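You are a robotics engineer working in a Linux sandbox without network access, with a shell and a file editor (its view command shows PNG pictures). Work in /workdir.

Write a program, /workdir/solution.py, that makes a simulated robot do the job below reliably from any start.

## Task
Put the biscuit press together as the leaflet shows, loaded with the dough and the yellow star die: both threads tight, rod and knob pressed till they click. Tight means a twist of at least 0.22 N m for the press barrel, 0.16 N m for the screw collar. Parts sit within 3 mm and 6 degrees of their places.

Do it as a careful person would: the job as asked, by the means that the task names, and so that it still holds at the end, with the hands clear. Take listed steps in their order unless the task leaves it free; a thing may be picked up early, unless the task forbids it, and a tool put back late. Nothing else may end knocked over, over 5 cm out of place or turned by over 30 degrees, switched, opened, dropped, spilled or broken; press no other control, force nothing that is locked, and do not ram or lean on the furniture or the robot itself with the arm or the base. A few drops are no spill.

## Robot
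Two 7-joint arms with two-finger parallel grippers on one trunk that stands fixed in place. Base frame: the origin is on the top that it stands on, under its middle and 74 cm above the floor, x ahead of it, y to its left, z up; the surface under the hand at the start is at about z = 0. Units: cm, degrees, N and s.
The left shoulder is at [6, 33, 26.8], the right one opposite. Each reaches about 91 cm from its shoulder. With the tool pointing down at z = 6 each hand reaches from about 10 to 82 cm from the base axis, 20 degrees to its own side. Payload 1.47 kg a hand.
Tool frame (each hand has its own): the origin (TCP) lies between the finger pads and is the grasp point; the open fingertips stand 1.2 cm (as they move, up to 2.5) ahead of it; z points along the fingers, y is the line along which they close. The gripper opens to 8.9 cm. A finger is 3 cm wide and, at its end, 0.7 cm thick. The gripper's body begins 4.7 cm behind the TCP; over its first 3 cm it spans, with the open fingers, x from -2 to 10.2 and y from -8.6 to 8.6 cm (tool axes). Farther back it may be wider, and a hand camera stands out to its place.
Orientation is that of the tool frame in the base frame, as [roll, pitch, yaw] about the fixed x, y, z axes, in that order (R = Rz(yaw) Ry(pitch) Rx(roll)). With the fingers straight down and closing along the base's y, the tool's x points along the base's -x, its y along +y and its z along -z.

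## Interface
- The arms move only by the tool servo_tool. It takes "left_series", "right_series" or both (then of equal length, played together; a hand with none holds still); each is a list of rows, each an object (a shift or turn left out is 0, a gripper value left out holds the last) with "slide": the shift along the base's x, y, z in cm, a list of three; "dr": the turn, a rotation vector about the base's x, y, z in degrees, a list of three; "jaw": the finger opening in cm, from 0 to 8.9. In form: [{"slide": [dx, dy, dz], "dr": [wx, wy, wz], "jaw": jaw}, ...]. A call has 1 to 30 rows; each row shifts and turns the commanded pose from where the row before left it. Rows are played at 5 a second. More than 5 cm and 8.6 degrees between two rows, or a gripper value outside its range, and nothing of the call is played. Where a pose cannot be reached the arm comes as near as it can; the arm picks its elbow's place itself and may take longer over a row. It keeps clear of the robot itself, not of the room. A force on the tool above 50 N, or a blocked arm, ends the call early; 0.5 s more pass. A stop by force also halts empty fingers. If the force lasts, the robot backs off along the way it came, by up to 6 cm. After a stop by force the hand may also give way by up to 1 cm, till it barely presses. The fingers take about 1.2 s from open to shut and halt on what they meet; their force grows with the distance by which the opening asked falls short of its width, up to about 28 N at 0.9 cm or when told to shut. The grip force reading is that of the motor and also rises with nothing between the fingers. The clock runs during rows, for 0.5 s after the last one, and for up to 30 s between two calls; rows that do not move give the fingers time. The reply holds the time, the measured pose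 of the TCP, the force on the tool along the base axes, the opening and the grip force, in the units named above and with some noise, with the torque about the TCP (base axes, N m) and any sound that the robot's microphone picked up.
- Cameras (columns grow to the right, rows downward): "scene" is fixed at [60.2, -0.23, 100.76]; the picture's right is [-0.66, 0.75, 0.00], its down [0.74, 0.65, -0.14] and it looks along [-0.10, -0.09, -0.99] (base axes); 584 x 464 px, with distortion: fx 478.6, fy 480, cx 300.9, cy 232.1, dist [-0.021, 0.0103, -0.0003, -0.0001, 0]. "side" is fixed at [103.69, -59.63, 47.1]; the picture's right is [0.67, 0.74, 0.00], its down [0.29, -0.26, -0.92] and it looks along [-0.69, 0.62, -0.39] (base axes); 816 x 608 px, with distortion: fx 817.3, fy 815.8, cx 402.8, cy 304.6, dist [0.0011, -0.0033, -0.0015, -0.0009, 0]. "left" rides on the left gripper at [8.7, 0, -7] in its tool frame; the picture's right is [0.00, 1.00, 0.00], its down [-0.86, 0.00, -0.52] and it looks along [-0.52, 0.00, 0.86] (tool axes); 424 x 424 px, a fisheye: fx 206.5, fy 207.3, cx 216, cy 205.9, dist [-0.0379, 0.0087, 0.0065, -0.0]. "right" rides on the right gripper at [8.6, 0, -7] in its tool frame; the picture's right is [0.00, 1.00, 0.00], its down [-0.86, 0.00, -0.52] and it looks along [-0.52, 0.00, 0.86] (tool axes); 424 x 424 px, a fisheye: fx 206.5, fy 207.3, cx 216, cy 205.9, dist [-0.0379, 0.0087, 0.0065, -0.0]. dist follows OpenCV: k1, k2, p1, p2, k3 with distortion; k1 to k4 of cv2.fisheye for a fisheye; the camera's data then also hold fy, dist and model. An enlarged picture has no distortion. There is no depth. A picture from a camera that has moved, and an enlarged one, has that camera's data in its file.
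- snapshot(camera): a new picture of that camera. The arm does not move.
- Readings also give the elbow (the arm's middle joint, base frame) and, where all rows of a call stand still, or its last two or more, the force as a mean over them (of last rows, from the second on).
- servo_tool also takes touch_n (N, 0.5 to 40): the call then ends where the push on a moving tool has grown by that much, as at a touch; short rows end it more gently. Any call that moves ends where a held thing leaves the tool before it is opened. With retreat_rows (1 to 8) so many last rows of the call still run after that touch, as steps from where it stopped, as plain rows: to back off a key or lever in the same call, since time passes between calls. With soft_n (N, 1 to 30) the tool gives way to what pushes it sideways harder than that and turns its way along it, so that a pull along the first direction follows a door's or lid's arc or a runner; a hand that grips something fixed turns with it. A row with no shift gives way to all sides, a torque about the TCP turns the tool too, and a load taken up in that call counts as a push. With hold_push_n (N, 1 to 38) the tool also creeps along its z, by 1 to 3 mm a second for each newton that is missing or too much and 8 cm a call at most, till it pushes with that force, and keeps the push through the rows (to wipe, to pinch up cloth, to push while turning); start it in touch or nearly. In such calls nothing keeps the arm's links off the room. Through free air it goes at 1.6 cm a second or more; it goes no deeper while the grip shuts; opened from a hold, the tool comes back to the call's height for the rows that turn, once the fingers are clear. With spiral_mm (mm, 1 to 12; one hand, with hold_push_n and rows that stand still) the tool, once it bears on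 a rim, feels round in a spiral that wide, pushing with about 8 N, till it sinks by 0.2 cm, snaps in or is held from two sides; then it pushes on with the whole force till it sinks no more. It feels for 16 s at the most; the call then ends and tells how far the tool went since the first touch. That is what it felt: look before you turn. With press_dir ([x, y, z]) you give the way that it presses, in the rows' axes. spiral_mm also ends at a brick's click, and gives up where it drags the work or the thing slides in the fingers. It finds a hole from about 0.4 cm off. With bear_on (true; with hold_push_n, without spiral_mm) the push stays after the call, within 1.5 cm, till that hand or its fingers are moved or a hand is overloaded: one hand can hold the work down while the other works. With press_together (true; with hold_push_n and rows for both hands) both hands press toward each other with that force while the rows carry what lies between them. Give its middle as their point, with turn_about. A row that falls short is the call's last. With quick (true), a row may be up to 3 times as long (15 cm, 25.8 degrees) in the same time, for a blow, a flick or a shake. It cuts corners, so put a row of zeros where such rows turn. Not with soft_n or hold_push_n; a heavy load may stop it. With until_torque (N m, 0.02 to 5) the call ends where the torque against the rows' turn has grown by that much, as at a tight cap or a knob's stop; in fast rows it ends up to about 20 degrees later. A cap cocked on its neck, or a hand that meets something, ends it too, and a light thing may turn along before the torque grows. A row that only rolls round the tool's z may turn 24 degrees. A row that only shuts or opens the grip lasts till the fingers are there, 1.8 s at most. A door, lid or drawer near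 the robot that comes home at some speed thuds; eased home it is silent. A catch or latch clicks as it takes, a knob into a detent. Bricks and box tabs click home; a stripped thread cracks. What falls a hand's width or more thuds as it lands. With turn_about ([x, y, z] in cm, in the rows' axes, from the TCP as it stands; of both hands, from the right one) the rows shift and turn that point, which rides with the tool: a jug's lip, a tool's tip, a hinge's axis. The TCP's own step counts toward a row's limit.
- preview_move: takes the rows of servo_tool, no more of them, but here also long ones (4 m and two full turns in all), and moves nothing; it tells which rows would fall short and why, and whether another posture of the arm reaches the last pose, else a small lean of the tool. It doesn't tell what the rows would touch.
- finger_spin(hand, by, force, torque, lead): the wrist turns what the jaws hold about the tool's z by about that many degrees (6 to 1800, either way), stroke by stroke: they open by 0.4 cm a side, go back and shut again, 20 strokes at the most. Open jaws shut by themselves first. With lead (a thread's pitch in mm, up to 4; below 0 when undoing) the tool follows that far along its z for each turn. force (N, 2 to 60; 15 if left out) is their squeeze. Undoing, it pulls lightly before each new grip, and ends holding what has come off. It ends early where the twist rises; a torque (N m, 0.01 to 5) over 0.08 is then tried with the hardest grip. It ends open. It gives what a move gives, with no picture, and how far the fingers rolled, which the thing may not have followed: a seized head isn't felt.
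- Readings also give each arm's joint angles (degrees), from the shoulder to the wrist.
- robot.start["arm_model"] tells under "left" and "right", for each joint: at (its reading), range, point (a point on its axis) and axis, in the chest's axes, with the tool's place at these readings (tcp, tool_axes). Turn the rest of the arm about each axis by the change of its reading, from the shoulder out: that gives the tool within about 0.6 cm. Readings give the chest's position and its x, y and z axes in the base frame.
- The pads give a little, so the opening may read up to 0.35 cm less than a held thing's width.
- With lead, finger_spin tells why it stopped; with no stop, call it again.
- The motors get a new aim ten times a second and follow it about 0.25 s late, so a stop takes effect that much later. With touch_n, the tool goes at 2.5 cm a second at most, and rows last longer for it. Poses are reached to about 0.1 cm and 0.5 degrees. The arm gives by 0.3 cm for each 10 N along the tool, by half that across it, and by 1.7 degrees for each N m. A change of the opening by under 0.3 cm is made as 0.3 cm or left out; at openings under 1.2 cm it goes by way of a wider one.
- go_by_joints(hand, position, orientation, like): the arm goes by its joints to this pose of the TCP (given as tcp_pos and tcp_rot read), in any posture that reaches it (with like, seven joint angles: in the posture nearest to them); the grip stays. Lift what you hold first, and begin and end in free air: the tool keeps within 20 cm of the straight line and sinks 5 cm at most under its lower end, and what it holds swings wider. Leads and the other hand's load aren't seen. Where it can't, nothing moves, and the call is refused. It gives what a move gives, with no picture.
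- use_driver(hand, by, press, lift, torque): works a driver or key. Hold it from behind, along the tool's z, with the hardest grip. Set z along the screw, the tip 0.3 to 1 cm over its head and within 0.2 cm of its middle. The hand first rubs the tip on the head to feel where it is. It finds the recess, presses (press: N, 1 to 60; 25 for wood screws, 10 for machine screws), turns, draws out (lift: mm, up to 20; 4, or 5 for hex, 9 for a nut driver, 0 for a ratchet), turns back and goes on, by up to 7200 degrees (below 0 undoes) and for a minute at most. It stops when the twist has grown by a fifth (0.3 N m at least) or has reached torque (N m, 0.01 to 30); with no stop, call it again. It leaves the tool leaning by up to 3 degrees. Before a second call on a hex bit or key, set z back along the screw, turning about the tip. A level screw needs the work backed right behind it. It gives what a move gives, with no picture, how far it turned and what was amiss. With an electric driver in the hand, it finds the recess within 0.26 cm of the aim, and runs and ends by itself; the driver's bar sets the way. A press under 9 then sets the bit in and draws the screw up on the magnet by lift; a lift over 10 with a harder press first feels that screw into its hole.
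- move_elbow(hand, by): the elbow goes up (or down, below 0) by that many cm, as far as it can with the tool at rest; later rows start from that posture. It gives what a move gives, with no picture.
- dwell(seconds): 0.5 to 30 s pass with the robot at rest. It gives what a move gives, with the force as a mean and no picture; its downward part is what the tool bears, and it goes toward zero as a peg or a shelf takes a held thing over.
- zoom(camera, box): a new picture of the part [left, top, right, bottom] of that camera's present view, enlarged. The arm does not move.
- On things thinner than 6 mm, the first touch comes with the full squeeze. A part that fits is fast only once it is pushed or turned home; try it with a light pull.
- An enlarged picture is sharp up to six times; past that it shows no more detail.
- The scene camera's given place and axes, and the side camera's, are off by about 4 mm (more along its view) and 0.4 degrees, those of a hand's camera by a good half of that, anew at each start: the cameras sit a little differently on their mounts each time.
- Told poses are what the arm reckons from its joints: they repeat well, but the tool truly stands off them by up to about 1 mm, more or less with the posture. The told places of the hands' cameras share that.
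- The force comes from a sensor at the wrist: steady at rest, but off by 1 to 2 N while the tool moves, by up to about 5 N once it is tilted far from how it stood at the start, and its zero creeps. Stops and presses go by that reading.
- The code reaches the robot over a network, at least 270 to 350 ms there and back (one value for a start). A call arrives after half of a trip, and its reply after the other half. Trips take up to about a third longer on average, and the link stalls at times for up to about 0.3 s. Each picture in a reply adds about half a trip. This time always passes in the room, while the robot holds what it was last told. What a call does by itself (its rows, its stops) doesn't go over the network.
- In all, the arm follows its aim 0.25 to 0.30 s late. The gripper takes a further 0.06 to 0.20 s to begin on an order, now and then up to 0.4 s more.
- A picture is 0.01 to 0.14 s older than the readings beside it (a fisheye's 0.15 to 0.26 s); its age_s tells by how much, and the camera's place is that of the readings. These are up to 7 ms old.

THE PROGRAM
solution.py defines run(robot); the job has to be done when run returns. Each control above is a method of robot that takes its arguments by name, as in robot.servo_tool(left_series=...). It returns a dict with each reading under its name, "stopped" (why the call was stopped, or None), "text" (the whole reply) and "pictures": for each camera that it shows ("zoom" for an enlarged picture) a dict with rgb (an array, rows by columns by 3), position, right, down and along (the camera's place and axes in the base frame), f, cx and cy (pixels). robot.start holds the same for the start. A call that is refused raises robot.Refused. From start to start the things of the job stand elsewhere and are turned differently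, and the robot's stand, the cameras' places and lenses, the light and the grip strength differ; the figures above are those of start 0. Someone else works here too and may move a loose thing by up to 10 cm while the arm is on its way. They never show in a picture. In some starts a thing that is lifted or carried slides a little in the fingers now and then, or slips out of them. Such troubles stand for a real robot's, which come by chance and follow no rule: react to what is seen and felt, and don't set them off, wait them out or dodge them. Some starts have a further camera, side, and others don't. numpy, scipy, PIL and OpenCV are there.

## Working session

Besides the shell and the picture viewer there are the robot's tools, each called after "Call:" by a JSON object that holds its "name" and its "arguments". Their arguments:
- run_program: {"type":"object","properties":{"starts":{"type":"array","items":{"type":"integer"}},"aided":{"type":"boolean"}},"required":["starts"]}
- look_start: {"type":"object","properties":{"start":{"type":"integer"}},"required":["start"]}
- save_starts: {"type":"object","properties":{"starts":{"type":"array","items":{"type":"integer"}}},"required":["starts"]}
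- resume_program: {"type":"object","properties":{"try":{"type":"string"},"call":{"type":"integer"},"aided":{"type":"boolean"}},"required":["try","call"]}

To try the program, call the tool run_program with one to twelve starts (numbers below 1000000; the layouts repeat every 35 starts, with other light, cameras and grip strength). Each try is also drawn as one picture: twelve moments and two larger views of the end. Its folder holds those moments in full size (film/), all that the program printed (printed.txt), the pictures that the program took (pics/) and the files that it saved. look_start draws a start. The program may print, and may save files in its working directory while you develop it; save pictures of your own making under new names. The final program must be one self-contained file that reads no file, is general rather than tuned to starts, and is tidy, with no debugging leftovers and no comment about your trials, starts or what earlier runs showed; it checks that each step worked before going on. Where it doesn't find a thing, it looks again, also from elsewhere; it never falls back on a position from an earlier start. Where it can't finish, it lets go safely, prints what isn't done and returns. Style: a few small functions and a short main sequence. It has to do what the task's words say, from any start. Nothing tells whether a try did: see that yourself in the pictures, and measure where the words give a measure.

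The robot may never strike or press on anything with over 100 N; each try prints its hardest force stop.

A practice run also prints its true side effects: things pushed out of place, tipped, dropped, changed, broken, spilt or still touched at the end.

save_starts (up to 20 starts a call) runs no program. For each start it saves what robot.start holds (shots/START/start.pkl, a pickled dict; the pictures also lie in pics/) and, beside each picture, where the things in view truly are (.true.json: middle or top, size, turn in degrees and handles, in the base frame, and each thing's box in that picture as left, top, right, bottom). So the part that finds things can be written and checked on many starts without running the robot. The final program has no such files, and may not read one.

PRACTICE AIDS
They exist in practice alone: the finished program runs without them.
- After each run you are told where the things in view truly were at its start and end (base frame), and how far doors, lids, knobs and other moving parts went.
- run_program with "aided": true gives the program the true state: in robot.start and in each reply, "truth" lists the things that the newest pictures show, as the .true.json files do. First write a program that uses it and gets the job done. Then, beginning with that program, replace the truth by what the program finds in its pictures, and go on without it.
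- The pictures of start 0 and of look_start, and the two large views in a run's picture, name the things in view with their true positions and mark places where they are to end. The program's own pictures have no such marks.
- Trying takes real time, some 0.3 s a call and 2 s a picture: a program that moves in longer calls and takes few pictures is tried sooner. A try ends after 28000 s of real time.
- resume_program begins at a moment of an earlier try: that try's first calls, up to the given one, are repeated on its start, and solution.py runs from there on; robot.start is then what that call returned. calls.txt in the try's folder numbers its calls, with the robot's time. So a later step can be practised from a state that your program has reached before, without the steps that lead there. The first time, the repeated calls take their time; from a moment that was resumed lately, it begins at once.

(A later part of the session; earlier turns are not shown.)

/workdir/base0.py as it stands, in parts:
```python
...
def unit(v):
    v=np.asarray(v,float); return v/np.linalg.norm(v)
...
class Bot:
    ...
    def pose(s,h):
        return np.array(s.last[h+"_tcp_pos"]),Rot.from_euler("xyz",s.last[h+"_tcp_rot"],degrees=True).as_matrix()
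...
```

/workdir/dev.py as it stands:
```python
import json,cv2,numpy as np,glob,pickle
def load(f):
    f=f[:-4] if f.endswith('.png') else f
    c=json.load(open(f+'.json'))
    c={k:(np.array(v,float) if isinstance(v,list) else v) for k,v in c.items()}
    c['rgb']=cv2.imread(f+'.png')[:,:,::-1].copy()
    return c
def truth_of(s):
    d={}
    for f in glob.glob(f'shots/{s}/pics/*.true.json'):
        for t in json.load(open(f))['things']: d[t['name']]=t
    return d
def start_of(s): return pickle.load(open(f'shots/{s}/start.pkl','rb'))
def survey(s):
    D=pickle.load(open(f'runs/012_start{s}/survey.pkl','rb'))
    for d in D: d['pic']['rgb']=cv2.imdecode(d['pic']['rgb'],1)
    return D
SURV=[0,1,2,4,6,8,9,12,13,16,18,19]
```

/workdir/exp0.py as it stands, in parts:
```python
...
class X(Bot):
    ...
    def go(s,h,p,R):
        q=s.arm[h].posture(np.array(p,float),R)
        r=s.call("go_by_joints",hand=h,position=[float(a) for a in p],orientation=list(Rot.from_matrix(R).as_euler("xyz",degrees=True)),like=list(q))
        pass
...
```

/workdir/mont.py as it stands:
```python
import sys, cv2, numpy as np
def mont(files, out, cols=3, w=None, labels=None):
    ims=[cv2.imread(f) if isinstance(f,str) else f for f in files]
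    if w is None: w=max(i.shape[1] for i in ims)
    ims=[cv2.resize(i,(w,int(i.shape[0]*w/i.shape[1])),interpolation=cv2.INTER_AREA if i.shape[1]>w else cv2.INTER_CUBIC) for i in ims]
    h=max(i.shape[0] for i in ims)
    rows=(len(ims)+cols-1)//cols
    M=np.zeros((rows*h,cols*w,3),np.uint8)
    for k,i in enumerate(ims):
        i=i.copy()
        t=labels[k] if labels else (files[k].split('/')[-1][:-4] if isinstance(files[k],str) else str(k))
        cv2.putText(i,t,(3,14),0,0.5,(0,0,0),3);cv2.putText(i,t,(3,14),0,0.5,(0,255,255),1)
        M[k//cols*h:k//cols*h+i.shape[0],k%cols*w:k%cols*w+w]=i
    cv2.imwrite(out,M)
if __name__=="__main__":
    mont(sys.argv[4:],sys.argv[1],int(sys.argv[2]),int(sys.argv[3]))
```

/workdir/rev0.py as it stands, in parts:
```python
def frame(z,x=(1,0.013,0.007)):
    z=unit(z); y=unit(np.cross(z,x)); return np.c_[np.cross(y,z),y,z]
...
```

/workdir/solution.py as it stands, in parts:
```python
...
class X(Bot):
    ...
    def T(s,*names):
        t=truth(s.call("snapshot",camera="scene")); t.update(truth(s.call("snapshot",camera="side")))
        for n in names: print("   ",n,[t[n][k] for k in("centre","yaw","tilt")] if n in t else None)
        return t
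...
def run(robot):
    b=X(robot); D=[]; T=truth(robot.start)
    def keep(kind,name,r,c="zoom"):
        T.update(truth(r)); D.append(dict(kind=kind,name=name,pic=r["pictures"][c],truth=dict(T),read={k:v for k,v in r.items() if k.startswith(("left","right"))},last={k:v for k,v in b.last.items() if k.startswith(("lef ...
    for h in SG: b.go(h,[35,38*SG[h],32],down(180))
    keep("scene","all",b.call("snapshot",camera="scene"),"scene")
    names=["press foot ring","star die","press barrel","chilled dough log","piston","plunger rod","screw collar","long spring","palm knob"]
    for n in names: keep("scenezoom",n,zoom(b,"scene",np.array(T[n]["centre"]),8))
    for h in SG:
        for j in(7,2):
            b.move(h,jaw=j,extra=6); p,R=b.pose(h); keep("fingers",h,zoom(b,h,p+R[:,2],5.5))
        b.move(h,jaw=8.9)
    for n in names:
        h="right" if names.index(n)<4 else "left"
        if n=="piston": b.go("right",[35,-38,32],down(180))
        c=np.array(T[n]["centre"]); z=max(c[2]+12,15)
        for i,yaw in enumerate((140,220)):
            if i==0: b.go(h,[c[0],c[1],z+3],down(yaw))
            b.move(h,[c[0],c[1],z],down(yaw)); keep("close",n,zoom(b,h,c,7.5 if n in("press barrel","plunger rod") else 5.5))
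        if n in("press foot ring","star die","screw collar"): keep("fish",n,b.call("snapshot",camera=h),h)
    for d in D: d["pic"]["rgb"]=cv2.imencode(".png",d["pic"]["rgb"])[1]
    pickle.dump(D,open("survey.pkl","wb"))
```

View /workdir/v/a.png

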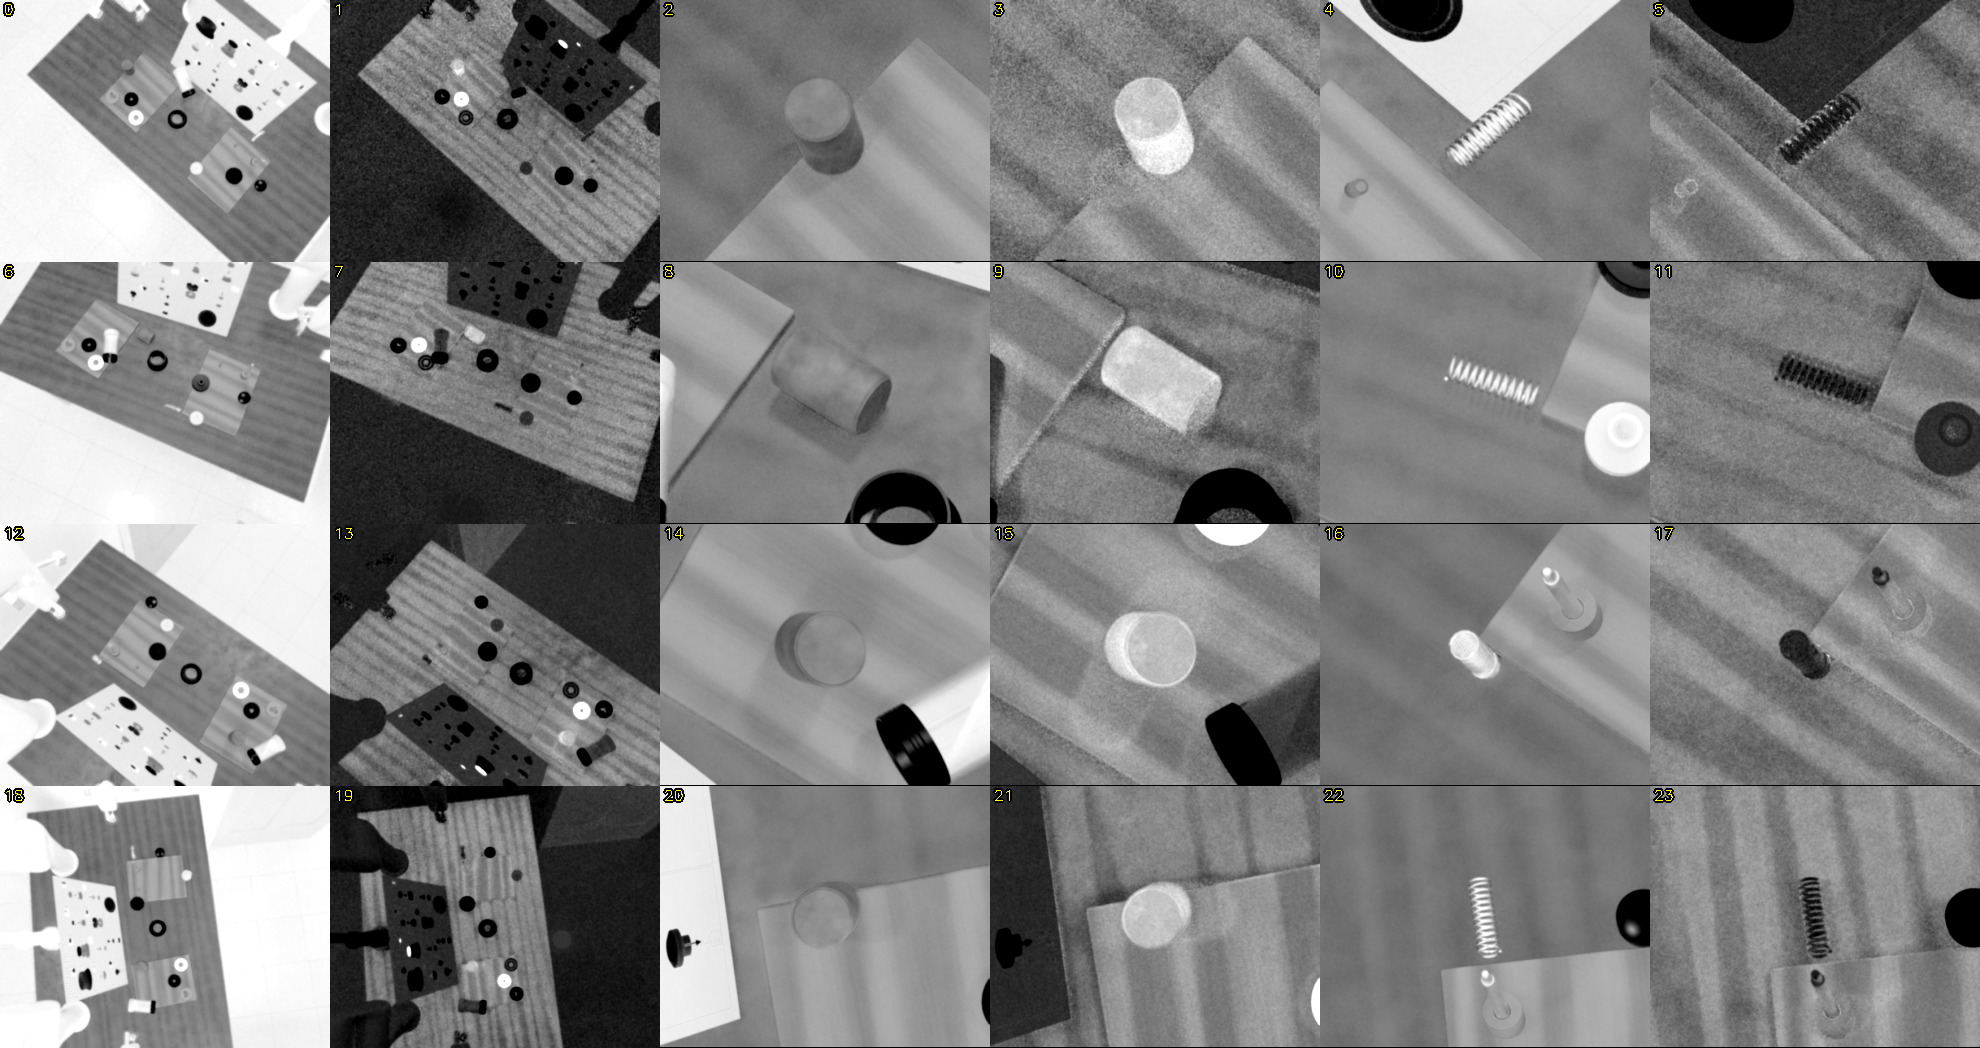

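```bash
cd /workdir; cat > p2_see.py <<'E'


# ---------------------------------------------------------------- seeing

# Each colour is bounded by lines p * violet + q * cool > limit, measured from the table's own tint.
COLOURS = {
    "red": [(1, 0, .35), (0, -1, 0)],
    "pink": [(1, 0, .28), (0, 1, .04), (.8, -1, 0)],
    "blue": [(0, 1, .62)],
    "yellow": [(-1, 0, -.0 + .3)],
    "dough": [(-3, 0, .15), (1, 0, -.3)],
    "white": [(0, 1, .3), (0, -1, -.62), (-1, 0, -.3)],
    "clear": [(0, 1, .25), (-1, 0, -.35)],
    "coil": [(2, 1, .36), (-1, 0, -.35)],
    "board": [(0, 2, .15), (0, -1, -.28)],
    "any": [(0, 0, 0)],
}
WAYS = 8                                        # edge directions told apart


def chroma(rgb):
    r, g, b = np.log(rgb + 4).transpose(2, 0, 1)
    return np.array([r + b - 2 * g, b - r])


def colour_map(rgb, tint, name, scale):
    violet, cool = chroma(rgb) - tint[:, None, None]
    margin = np.min([p * violet + q * cool - limit for p, q, limit in COLOURS[name]], axis=0)
    share = (.5 + margin / .16).clip(0, 1).astype(np.float32)
    if name == "coil":                          # fill the gaps between the turns
        disc = cv2.getStructuringElement(cv2.MORPH_ELLIPSE, (int(.7 * scale) | 1,) * 2)
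        share = cv2.morphologyEx(share, cv2.MORPH_CLOSE, disc)
    return share


class View:
    """An undistorted picture of what lies round a point, and what hides things in it."""

    def __init__(self, picture, tint, point, screens=(), slack=(.03, .03)):
        self.axes = np.array([picture["right"], picture["down"], picture["along"]])
        self.eye, self.f = np.array(picture["position"]), picture["f"]
        self.centre = np.array([picture["cx"], picture["cy"]])
        self.tint, self.screens, self.slack = tint, list(screens), np.array(slack)
        self.scale = self.f / (self.axes[2] @ (point - self.eye))
        self.rgb = cv2.GaussianBlur(picture["rgb"].astype(np.float32), (0, 0), .7)
        self.shrink = min(1, 10 / self.scale)
        small = cv2.resize(self.rgb, None, fx=self.shrink, fy=self.shrink, interpolation=cv2.INTER_AREA)
        self.small = cv2.GaussianBlur(small, (0, 0), .6)
        gx, gy = (cv2.Sobel(np.log(self.small + 8), -1, *k) / 8 for k in ((1, 0), (0, 1)))
        ways = [np.linalg.norm(gx * np.cos(a) + gy * np.sin(a), axis=2) for a in np.arange(WAYS) * np.pi / WAYS]
        ways = (ways - .6 * np.roll(ways, WAYS // 2, axis=0)).clip(0) ** 2
        self.layers = np.array([*(ways / (ways + .035 ** 2)),
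                                *(colour_map(small, tint, c, self.scale * self.shrink) for c in COLOURS)], np.float32)

    def pixels(self, points):
        local = (points - self.eye) @ self.axes.T
        return self.f * local[..., :2] / local[..., 2:] + self.centre

    def rays(self, pixels):
        return np.c_[(pixels - self.centre) / self.f, np.ones(len(pixels))] @ self.axes

    def at_height(self, pixels, z):
        rays = self.rays(np.atleast_2d(pixels))
        return self.eye + rays * (z - self.eye[2]) / rays[:, 2:]

    def shows(self, points, things=()):
        """Which of the points are in the picture with nothing in front of them."""
        pixels = self.pixels(points)
        shown = ((pixels > 2) & (pixels < np.array(self.rgb.shape[1::-1]) - 3)).all(1)
        for thing in self.screens + list(things):
            shown &= thing.cast(self.eye, points - self.eye)[0] > 1 - .06 * self.scale / self.f
        return shown

    def edges(self, thing, step):
        """The thing's visible edge points, their pixels and the edges' normals in the picture."""
        points, tangents = thing.shape.edges(to_local(thing.pose, self.eye), step)
        points, tangents = to_world(thing.pose, points), tangents @ thing.pose[:3, :3].T
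        shown = self.shows(points, [thing])
        pixels = self.pixels(points[shown])
        normals = (self.pixels(points[shown] + .01 * tangents[shown]) - pixels) @ [[0, 1], [-1, 0]]
        return points[shown], pixels, normals / (np.linalg.norm(normals, axis=1)[:, None] + 1e-9)

    def match(self, thing, within=0.0):
        """The thing slid level, by that many cm at most, to where it looks most like the picture."""
        shape, home = thing.shape, self.pixels(thing.middle)
        _, rim, normals = self.edges(thing, shape.reach / 8)
        way = np.round(np.arctan2(normals[:, 1], normals[:, 0]) * WAYS / np.pi).astype(int) % WAYS
        grid = home + (np.mgrid[-13:14, -13:14].reshape(2, -1).T * shape.reach * self.scale / 11)
        depth, colour = thing.cast(self.eye, self.rays(grid))
        inside = np.isfinite(depth)
        beside = cv2.dilate(inside.reshape(27, 27).astype(np.uint8), np.ones((3, 3))).ravel() > inside
        shown = self.shows(self.eye + self.rays(grid) * np.where(inside, depth, self.f / self.scale)[:, None])
        if len(rim) < 8 or (inside & shown).sum() < 3:
            return Thing(shape, thing.pose, 0.0)
        span = int(within * self.scale * self.shrink)
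        steps = np.mgrid[-span:span + 1, -span:span + 1].reshape(2, -1).T

        def mean(layer, pixels):
            u, v = np.round((pixels.T + .5) * self.shrink - .5).astype(int)
            height, width = self.layers.shape[1:]
            index = (layer * height + v) * width + u
            return self.layers.take(index[:, None] + steps @ [1, width], mode="clip").sum(0) / max(len(u), 1)

        layer = np.array([WAYS + list(COLOURS).index(c) for c in colour])
        main = WAYS + list(COLOURS).index(shape.colours[len(shape.colours) // 2])
        hue = mean(layer[inside & shown], grid[inside & shown]) - .7 * mean(main, grid[beside & shown])
        scores = np.sqrt(mean(way, rim) * hue.clip(0))
        best = scores.argmax()
        place = self.at_height(home + steps[best] / self.shrink, thing.middle[2])[0]
        return Thing(shape, shift(place - thing.middle) @ thing.pose, float(scores[best]))

    def misfit(self, thing, within):
        """For each edge point: how far off the picture's edge lies, and how sure that is."""
        points, pixels, normals = self.edges(thing, thing.shape.reach / 20)
        if len(points) == 0:
            return points, pixels, normals, np.zeros(0), np.zeros(0)
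        image = np.sqrt(self.rgb)
        if "coil" in thing.shape.colours:
            image = 5 * colour_map(self.rgb, self.tint, "coil", self.scale)[..., None]
        span = max(within * self.scale, 2.0)
        offsets = np.linspace(-span, span, 21)
        line = (pixels[:, None] + offsets[:, None] * normals[:, None]).astype(np.float32)
        step = normals[:, None].astype(np.float32) * max(span / 10, 1)
        ahead, behind = (cv2.remap(image, line + s, None, cv2.INTER_LINEAR, borderMode=cv2.BORDER_REPLICATE)
                         for s in (step, -step))
        contrast = np.linalg.norm(np.atleast_3d(ahead - behind), axis=2)
        peak = (contrast[:, 1:-1] >= np.maximum(contrast[:, :-2], contrast[:, 2:])) * contrast[:, 1:-1]
        best = (np.sqrt(peak) * np.exp(-(offsets[1:-1] / span) ** 2)).argmax(1)
        before, top, after = (contrast[np.arange(len(best)), best + k] for k in range(3))
        fine = ((after - before) / (2 * (2 * top - before - after) + 1e-6)).clip(-1, 1)
        sure = peak.max(1).clip(None, top) ** 2
        return points, pixels, normals, offsets[best + 1] + fine * span / 10, sure / (sure + .5 ** 2)


def fit(thing, views, loose=(1, 1, 1, 15, 15, 15), within=.5):
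    """The thing shifted and turned so that its edges lie on those of all the views."""
    sigma = np.r_[loose, np.ravel([[*view.slack, .015] for view in views])]
    state, first = np.zeros(len(sigma)), thing
    for span in np.geomspace(within, .08, 9):
        rows, gaps = [np.diag(1 / sigma)], [-state / sigma]
        for k, view in enumerate(views):
            slip, own = state[6 + 3 * k:9 + 3 * k], slice(6 + 3 * k, 9 + 3 * k)
            seen = thing.moved(shift(slip[:2] @ view.axes[:2] + slip[2] * (view.eye - thing.middle)))
            points, pixels, normals, off, sure = view.misfit(seen, span)
            pull = np.c_[normals * view.f, -((pixels - view.centre) * normals).sum(1)] @ view.axes
            pull /= (points - view.eye) @ view.axes[2:].T
            row = np.zeros((len(points), len(sigma)))
            row[:, :6] = np.c_[pull, np.radians(np.cross(points - seen.middle, pull))]
            row[:, own] = pull @ np.c_[view.axes[:2].T, view.eye - thing.middle]
            noise = max(span * view.scale / 3, .7)
            weight = np.sqrt(sure / (1 + (off / noise) ** 2) * 100 / max(len(off), 100)) / noise
            rows.append(row * weight[:, None])
            gaps.append(off * weight)
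        step = np.linalg.lstsq(np.vstack(rows), np.concatenate(gaps), rcond=None)[0]
        state += step
        thing = first.moved(shift(state[:3]) @ turn(state[3:6], first.middle))
    slips = state[6:].reshape(-1, 3)
    thing.score = np.mean([view.match(thing.moved(shift(slip[:2] @ view.axes[:2]))).score
                           for view, slip in zip(views, slips)])
    return thing
E
cat > vt.py <<'E'
import time
from dev import *
from mont import mont
exec(open('p1_geo.py').read()); exec(open('p2_see.py').read())
np.set_printoptions(precision=2,suppress=True,linewidth=200)
NAME={"press foot ring":"ring","star die":"die","press barrel":"barrel","chilled dough log":"dough","piston":"piston","plunger rod":"rod","screw collar":"collar","long spring":"spring","palm knob":"knob","flower die":"blue die","heart die":"pink die","die board":"die board","plunger board":"rod board","biscuit press leaflet":"leaflet"}
def undist(p):
    p=dict(p); K=np.array([[p['f'],0,p['cx']],[0,p['fy'],p['cy']],[0,0,1]]); K2=K.copy(); K2[1,1]=p['f']
    p['rgb']=cv2.undistort(p['rgb'],K,np.array(p['dist']),None,K2); return p
def tint_of(p,fish=False):
    C=chroma(cv2.GaussianBlur(p['rgb'].astype(np.float32),(0,0),1.5)).reshape(2,-1)
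    w=(abs(C[0]+.13)<.12)&(abs(C[1]+.5)<.25)
    return np.array([np.median(C[0][w]),np.percentile(C[1][w],40)])
def draw(view,things,crop=None,up=1):
    im=cv2.resize(view.rgb.clip(0,255).astype(np.uint8)[:,:,::-1],None,fx=up,fy=up,interpolation=cv2.INTER_CUBIC).copy()
    for t,c in zip(things,[(0,255,0),(255,255,0)]*20):
        for u in (view.edges(t,t.shape.reach/12)[1]+.5)*up-.5: cv2.circle(im,(int(u[0]*16),int(u[1]*16)),14,c,-1,cv2.LINE_AA,4)
    return im
def placed(shape,middle,axis):
    return Thing(shape,frame(np.array(middle)-unit(axis)*shape.middle[2],axis))
E
cat > /tmp/c.py <<'E'
exec(open('vt.py').read())
ims=[];lab=[]
for s in [0,4,8,18]:
    D=survey(s); ST=start_of(s); T=D[0]['truth']
    tints={c:tint_of(ST['pictures'][c]) for c in('scene','left','right')}
    print(s,tints)
    for i,n in enumerate(list(NAME)[:9]):
        t=T[n]; sh=SHAPES[NAME[n]]; c=np.array(t['centre'])
        V=[View(d['pic'],tints['right' if i<4 else 'left'],c,slack=(.1,.1)) for d in D if d['kind']=='close' and d['name']==n]
        t0=time.time()
        ax=[heading(a,t['tilt']) for a in (range(0,360,15) if 5<t['tilt']<175 else [0])]
        best=max((V[0].match(placed(sh,c+[.5,-.4,0],a),1.5) for a in ax),key=lambda t:t.score); t1=time.time()
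        f=fit(best,V)
        print(' %-8s %.2f %.2f'%(NAME[n],best.score,f.score),f.middle-c,'tilt %.1f'%angle(f.axis,Z),t['tilt'],'%.2f %.2f'%(t1-t0,time.time()-t1))
        ims.append(draw(V[0],[f])); lab.append('%.2f'%f.score)
mont(ims,'v/a.png',9,215,lab)
E
python3 - </tmp/c.py
```

```text
0 {'scene': array([-0.14, -0.55], dtype=float32), 'left': array([-0.15, -0.48], dtype=float32), 'right': array([-0.14, -0.57], dtype=float32)}Traceback (most recent call last):
  File "<stdin>", line 13, in <module>
  File "<string>", line 144, in fit
  File "<string>", line 124, in misfit
  File "<string>", line 124, in <genexpr>
cv2.error: OpenCV(4.12.0) /io/opencv/modules/imgproc/src/imgwarp.cpp:1821: error: (-215:Assertion failed) ((map1.type() == CV_32FC2 || map1.type() == CV_16SC2) && map2.empty()) || (map1.type() == CV_32FC1 && map2.type() == CV_32FC1) in function 'remap'
```

View /workdir/v/a.png

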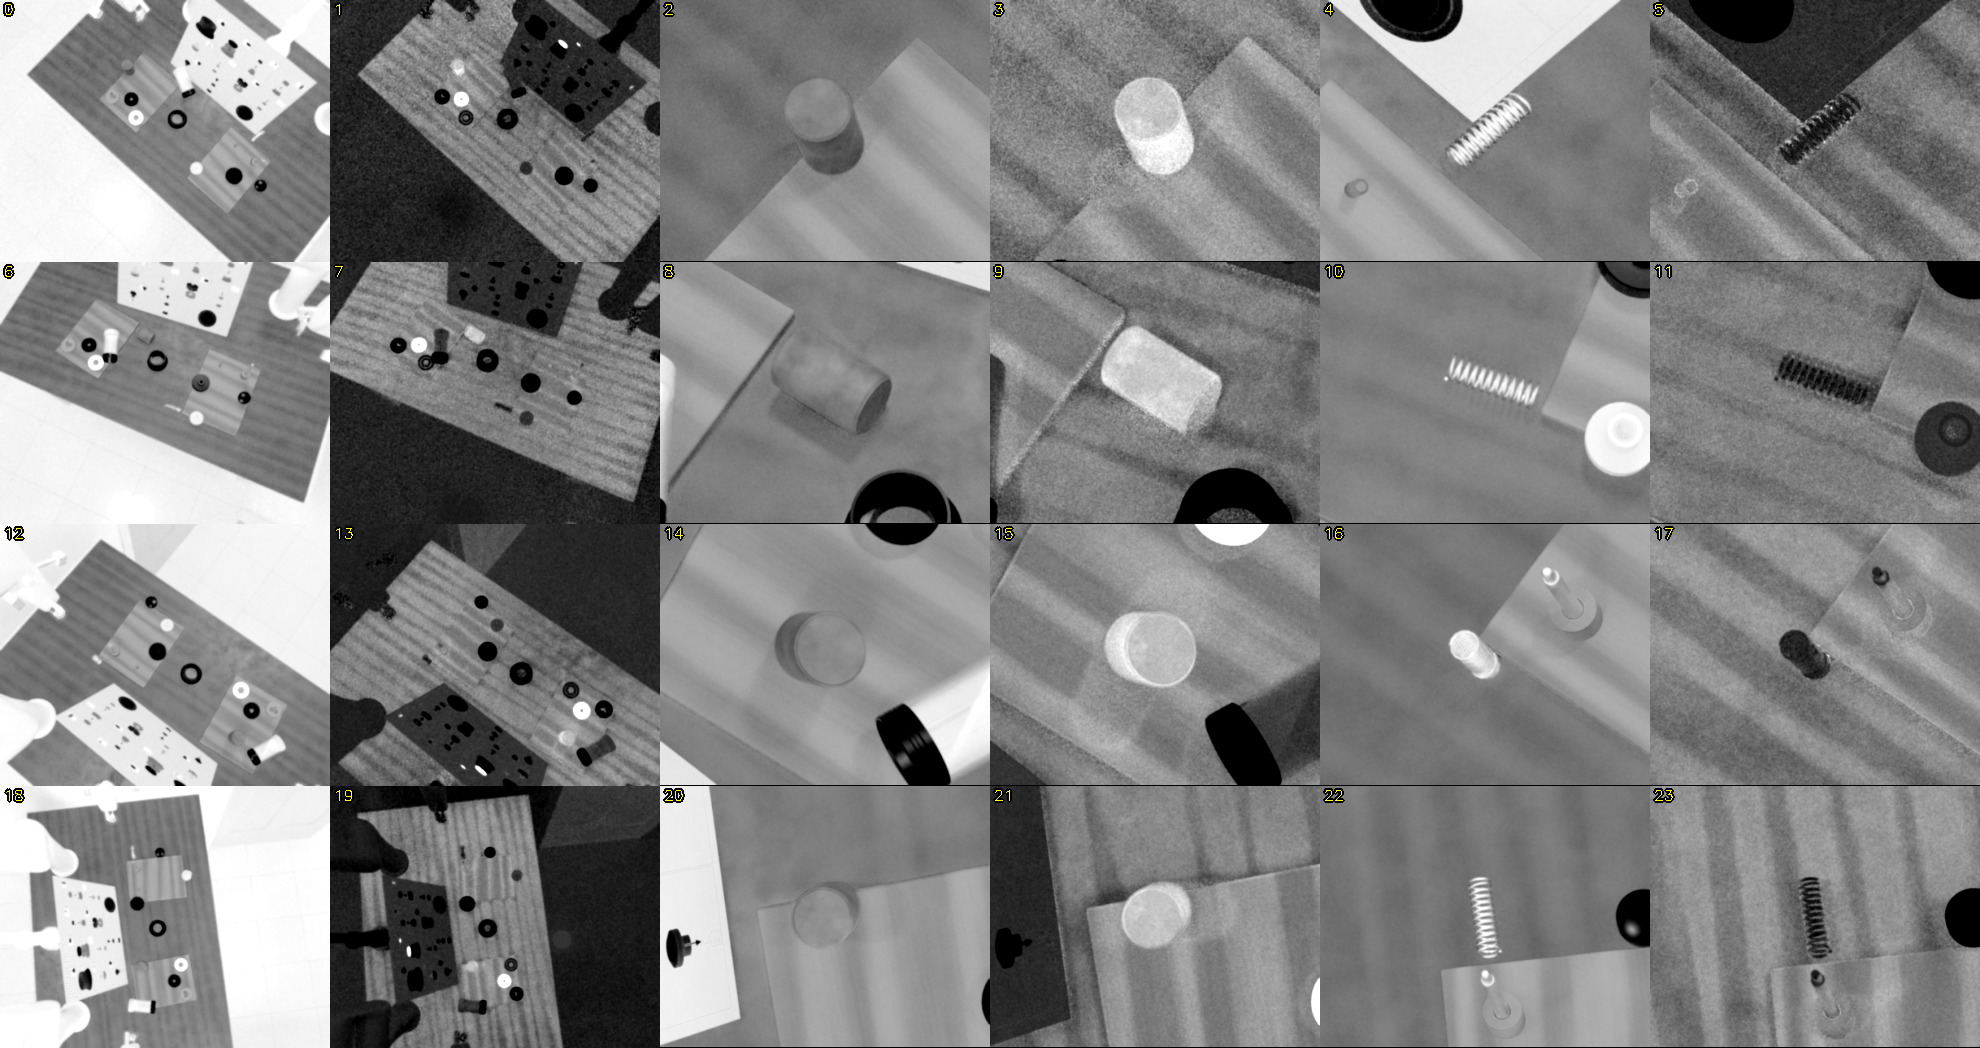

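```bash
cd /workdir; python3 - <<'E'
s=open('p2_see.py').read()
s=s.replace('''        line = (pixels[:, None] + offsets[:, None] * normals[:, None]).astype(np.float32)
        step = normals[:, None].astype(np.float32) * max(span / 10, 1)
        ahead, behind = (cv2.remap(image, line + s, None, cv2.INTER_LINEAR, borderMode=cv2.BORDER_REPLICATE)
                         for s in (step, -step))
''','''        ahead, behind = (cv2.remap(image, np.float32(pixels[:, None] + (offsets + s)[:, None] * normals[:, None]),
                                   None, cv2.INTER_LINEAR, borderMode=cv2.BORDER_REPLICATE)
                         for s in np.array([1, -1]) * max(span / 10, 1))
''').replace("-.0 + .3",".3")
open('p2_see.py','w').write(s)
E
python3 - </tmp/c.py
```

```text
0 {'scene': array([-0.14, -0.55], dtype=float32), 'left': array([-0.15, -0.48], dtype=float32), 'right': array([-0.14, -0.57], dtype=float32)}
 ring     0.89 0.94 [-0.06 -0.02 -0.  ] tilt 0.1 0 0.00 0.05
 die      0.85 0.92 [-0.07 -0.06 -0.14] tilt 0.4 0 0.00 0.03
 barrel   0.75 0.82 [-0.16 -0.05 -0.09] tilt 99.3 98 0.05 0.03
 dough    0.72 0.83 [-0.05 -0.07 -0.05] tilt 0.2 0 0.00 0.03
 piston   0.88 0.86 [ 0.1   0.11 -0.35] tilt 0.3 0 0.00 0.03
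 rod      0.31 0.25 [ 0.35 -0.27  0.1 ] tilt 0.4 0 0.00 0.02
 collar   0.91 0.81 [ 0.09  0.05 -0.4 ] tilt 0.1 0 0.00 0.03
 spring   0.60 0.49 [-0.16 -0.23 -0.7 ] tilt 85.3 90 0.03 0.18
 knob     0.85 0.83 [ 0.11  0.05 -0.23] tilt 0.7 0 0.00 0.03
4 {'scene': array([-0.14, -0.57], dtype=float32), 'left': array([-0.13, -0.58], dtype=float32), 'right': array([-0.12, -0.61], dtype=float32)}
 ring     0.89 0.93 [-0.15 -0.04  0.1 ] tilt 0.1 0 0.00 0.05
 die      0.85 0.92 [-0.21 -0.1  -0.01] tilt 0.2 0 0.00 0.03
 barrel   0.64 0.71 [-0.19 -0.27  0.04] tilt 89.3 90 0.05 0.03
 dough    0.84 0.87 [-0.17 -0.07  0.09] tilt 90.1 90 0.04 0.03
 piston   0.88 0.88 [ 0.01 -0.16  0.06] tilt 0.2 0 0.00 0.03
 rod      0.32 0.31 [-0.04 -0.09  0.2 ] tilt 0.3 0 0.00 0.02
 collar   0.92 0.90 [-0.01 -0.18  0.03] tilt 0.1 0 0.00 0.03
 spring   0.67 0.55 [-0.36 -0.16 -0.15] tilt 94.8 90 0.03 0.19
 knob     0.84 0.85 [ 0.   -0.18  0.17] tilt 0.2 0 0.00 0.03
8 {'scene': array([-0.15, -0.57], dtype=float32), 'left': array([-0.12, -0.57], dtype=float32), 'right': array([-0.11, -0.56], dtype=float32)}
 ring     0.90 0.89 [-0.22 -0.04  0.11] tilt 0.2 0 0.00 0.05
 die      0.88 0.90 [-0.1  -0.1   0.11] tilt 3.3 0 0.00 0.03
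 barrel   0.76 0.83 [-0.17 -0.1   0.05] tilt 89.8 90 0.05 0.03
 dough    0.87 0.87 [-0.14 -0.13  0.1 ] tilt 0.1 0 0.00 0.03
 piston   0.87 0.88 [0.12 0.17 0.44] tilt 0.3 0 0.00 0.03
 rod      0.33 0.30 [0.07 0.22 0.26] tilt 0.4 0 0.00 0.02
 collar   0.92 0.87 [0.04 0.16 0.36] tilt 18.3 18 0.05 0.03
 spring   0.85 0.85 [-0.26  0.18 -0.44] tilt 0.7 0 0.00 0.19
 knob     0.84 0.85 [0.12 0.17 0.49] tilt 0.4 0 0.00 0.03
18 {'scene': array([-0.13, -0.51], dtype=float32), 'left': array([-0.15, -0.46], dtype=float32), 'right': array([-0.15, -0.44], dtype=float32)}
 ring     0.86 0.91 [-0.04 -0.18 -0.13] tilt 0.1 0 0.00 0.04
 die      0.85 0.92 [-0.14 -0.24 -0.3 ] tilt 0.4 0 0.00 0.03
 barrel   0.64 0.63 [-0.45 -0.3  -0.14] tilt 91.6 90 0.05 0.03
 dough    0.69 0.74 [-0.09 -0.22 -0.23] tilt 0.0 0 0.00 0.03
 piston   0.92 0.91 [ 0.06  0.01 -0.2 ] tilt 22.1 22 0.05 0.03
 rod      0.32 0.32 [ 0.08  0.02 -0.13] tilt 0.2 0 0.00 0.02
 collar   0.91 0.88 [ 0.11 -0.08 -0.28] tilt 0.5 0 0.00 0.03
 spring   0.78 0.88 [-0.28 -0.06 -1.24] tilt 0.5 0 0.00 0.19
 knob     0.90 0.92 [ 0.1  -0.01 -0.29] tilt 179.9 180 0.00 0.03
```

View /workdir/v/a.png

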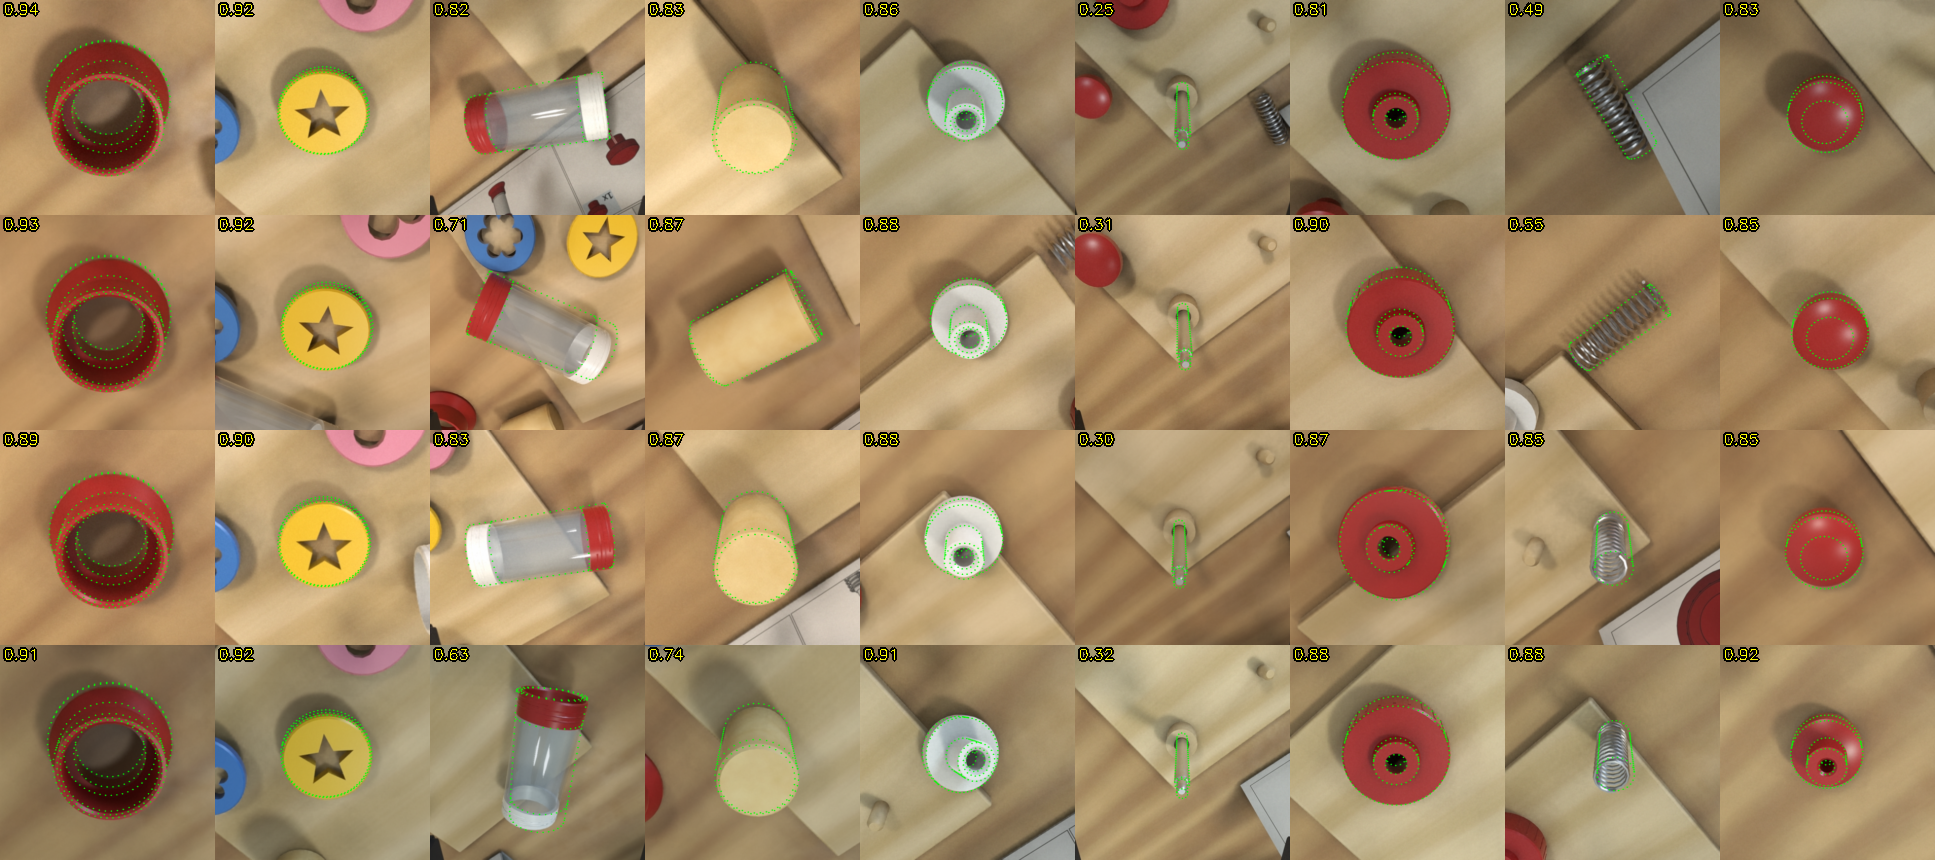

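```bash
cd /workdir; cat > /tmp/c.py <<'E'
exec(open('vt.py').read())
ims=[]
for s in [0,1,4,8,13,18]:
    D=survey(s); ST=start_of(s); T=D[0]['truth']; c=np.array(T['long spring']['centre'])
    d=[d for d in D if d['kind']=='close' and d['name']=='long spring'][1]
    v=View(d['pic'],tint_of(ST['pictures']['left']),c); print(v.scale)
    cr=lambda im: im[70:354,70:354]
    g=lambda m:cr(np.dstack([m*255]*3).clip(0,255).astype(np.uint8))
    ims.append(cr(d['pic']['rgb'][:,:,::-1])); ims.append(g(colour_map(v.rgb,v.tint,'coil',v.scale)))
    L=np.log(v.rgb+8); 
    hp=np.linalg.norm(L-cv2.GaussianBlur(L,(0,0),v.scale*.06),axis=2)
    disc=cv2.getStructuringElement(cv2.MORPH_ELLIPSE,(int(.5*v.scale)|1,)*2)
    ims.append(g(hp*6))
    m=cv2.morphologyEx(cv2.morphologyEx(hp,cv2.MORPH_CLOSE,disc),cv2.MORPH_OPEN,disc); ims.append(g(m*8))
mont(ims,'v/a.png',8,240)
E
python3 - </tmp/c.py
```

```text
35.847441939628794
35.75194534208546
35.86876805113278
35.618097162826714
35.70536805167723
35.66957079267627
```

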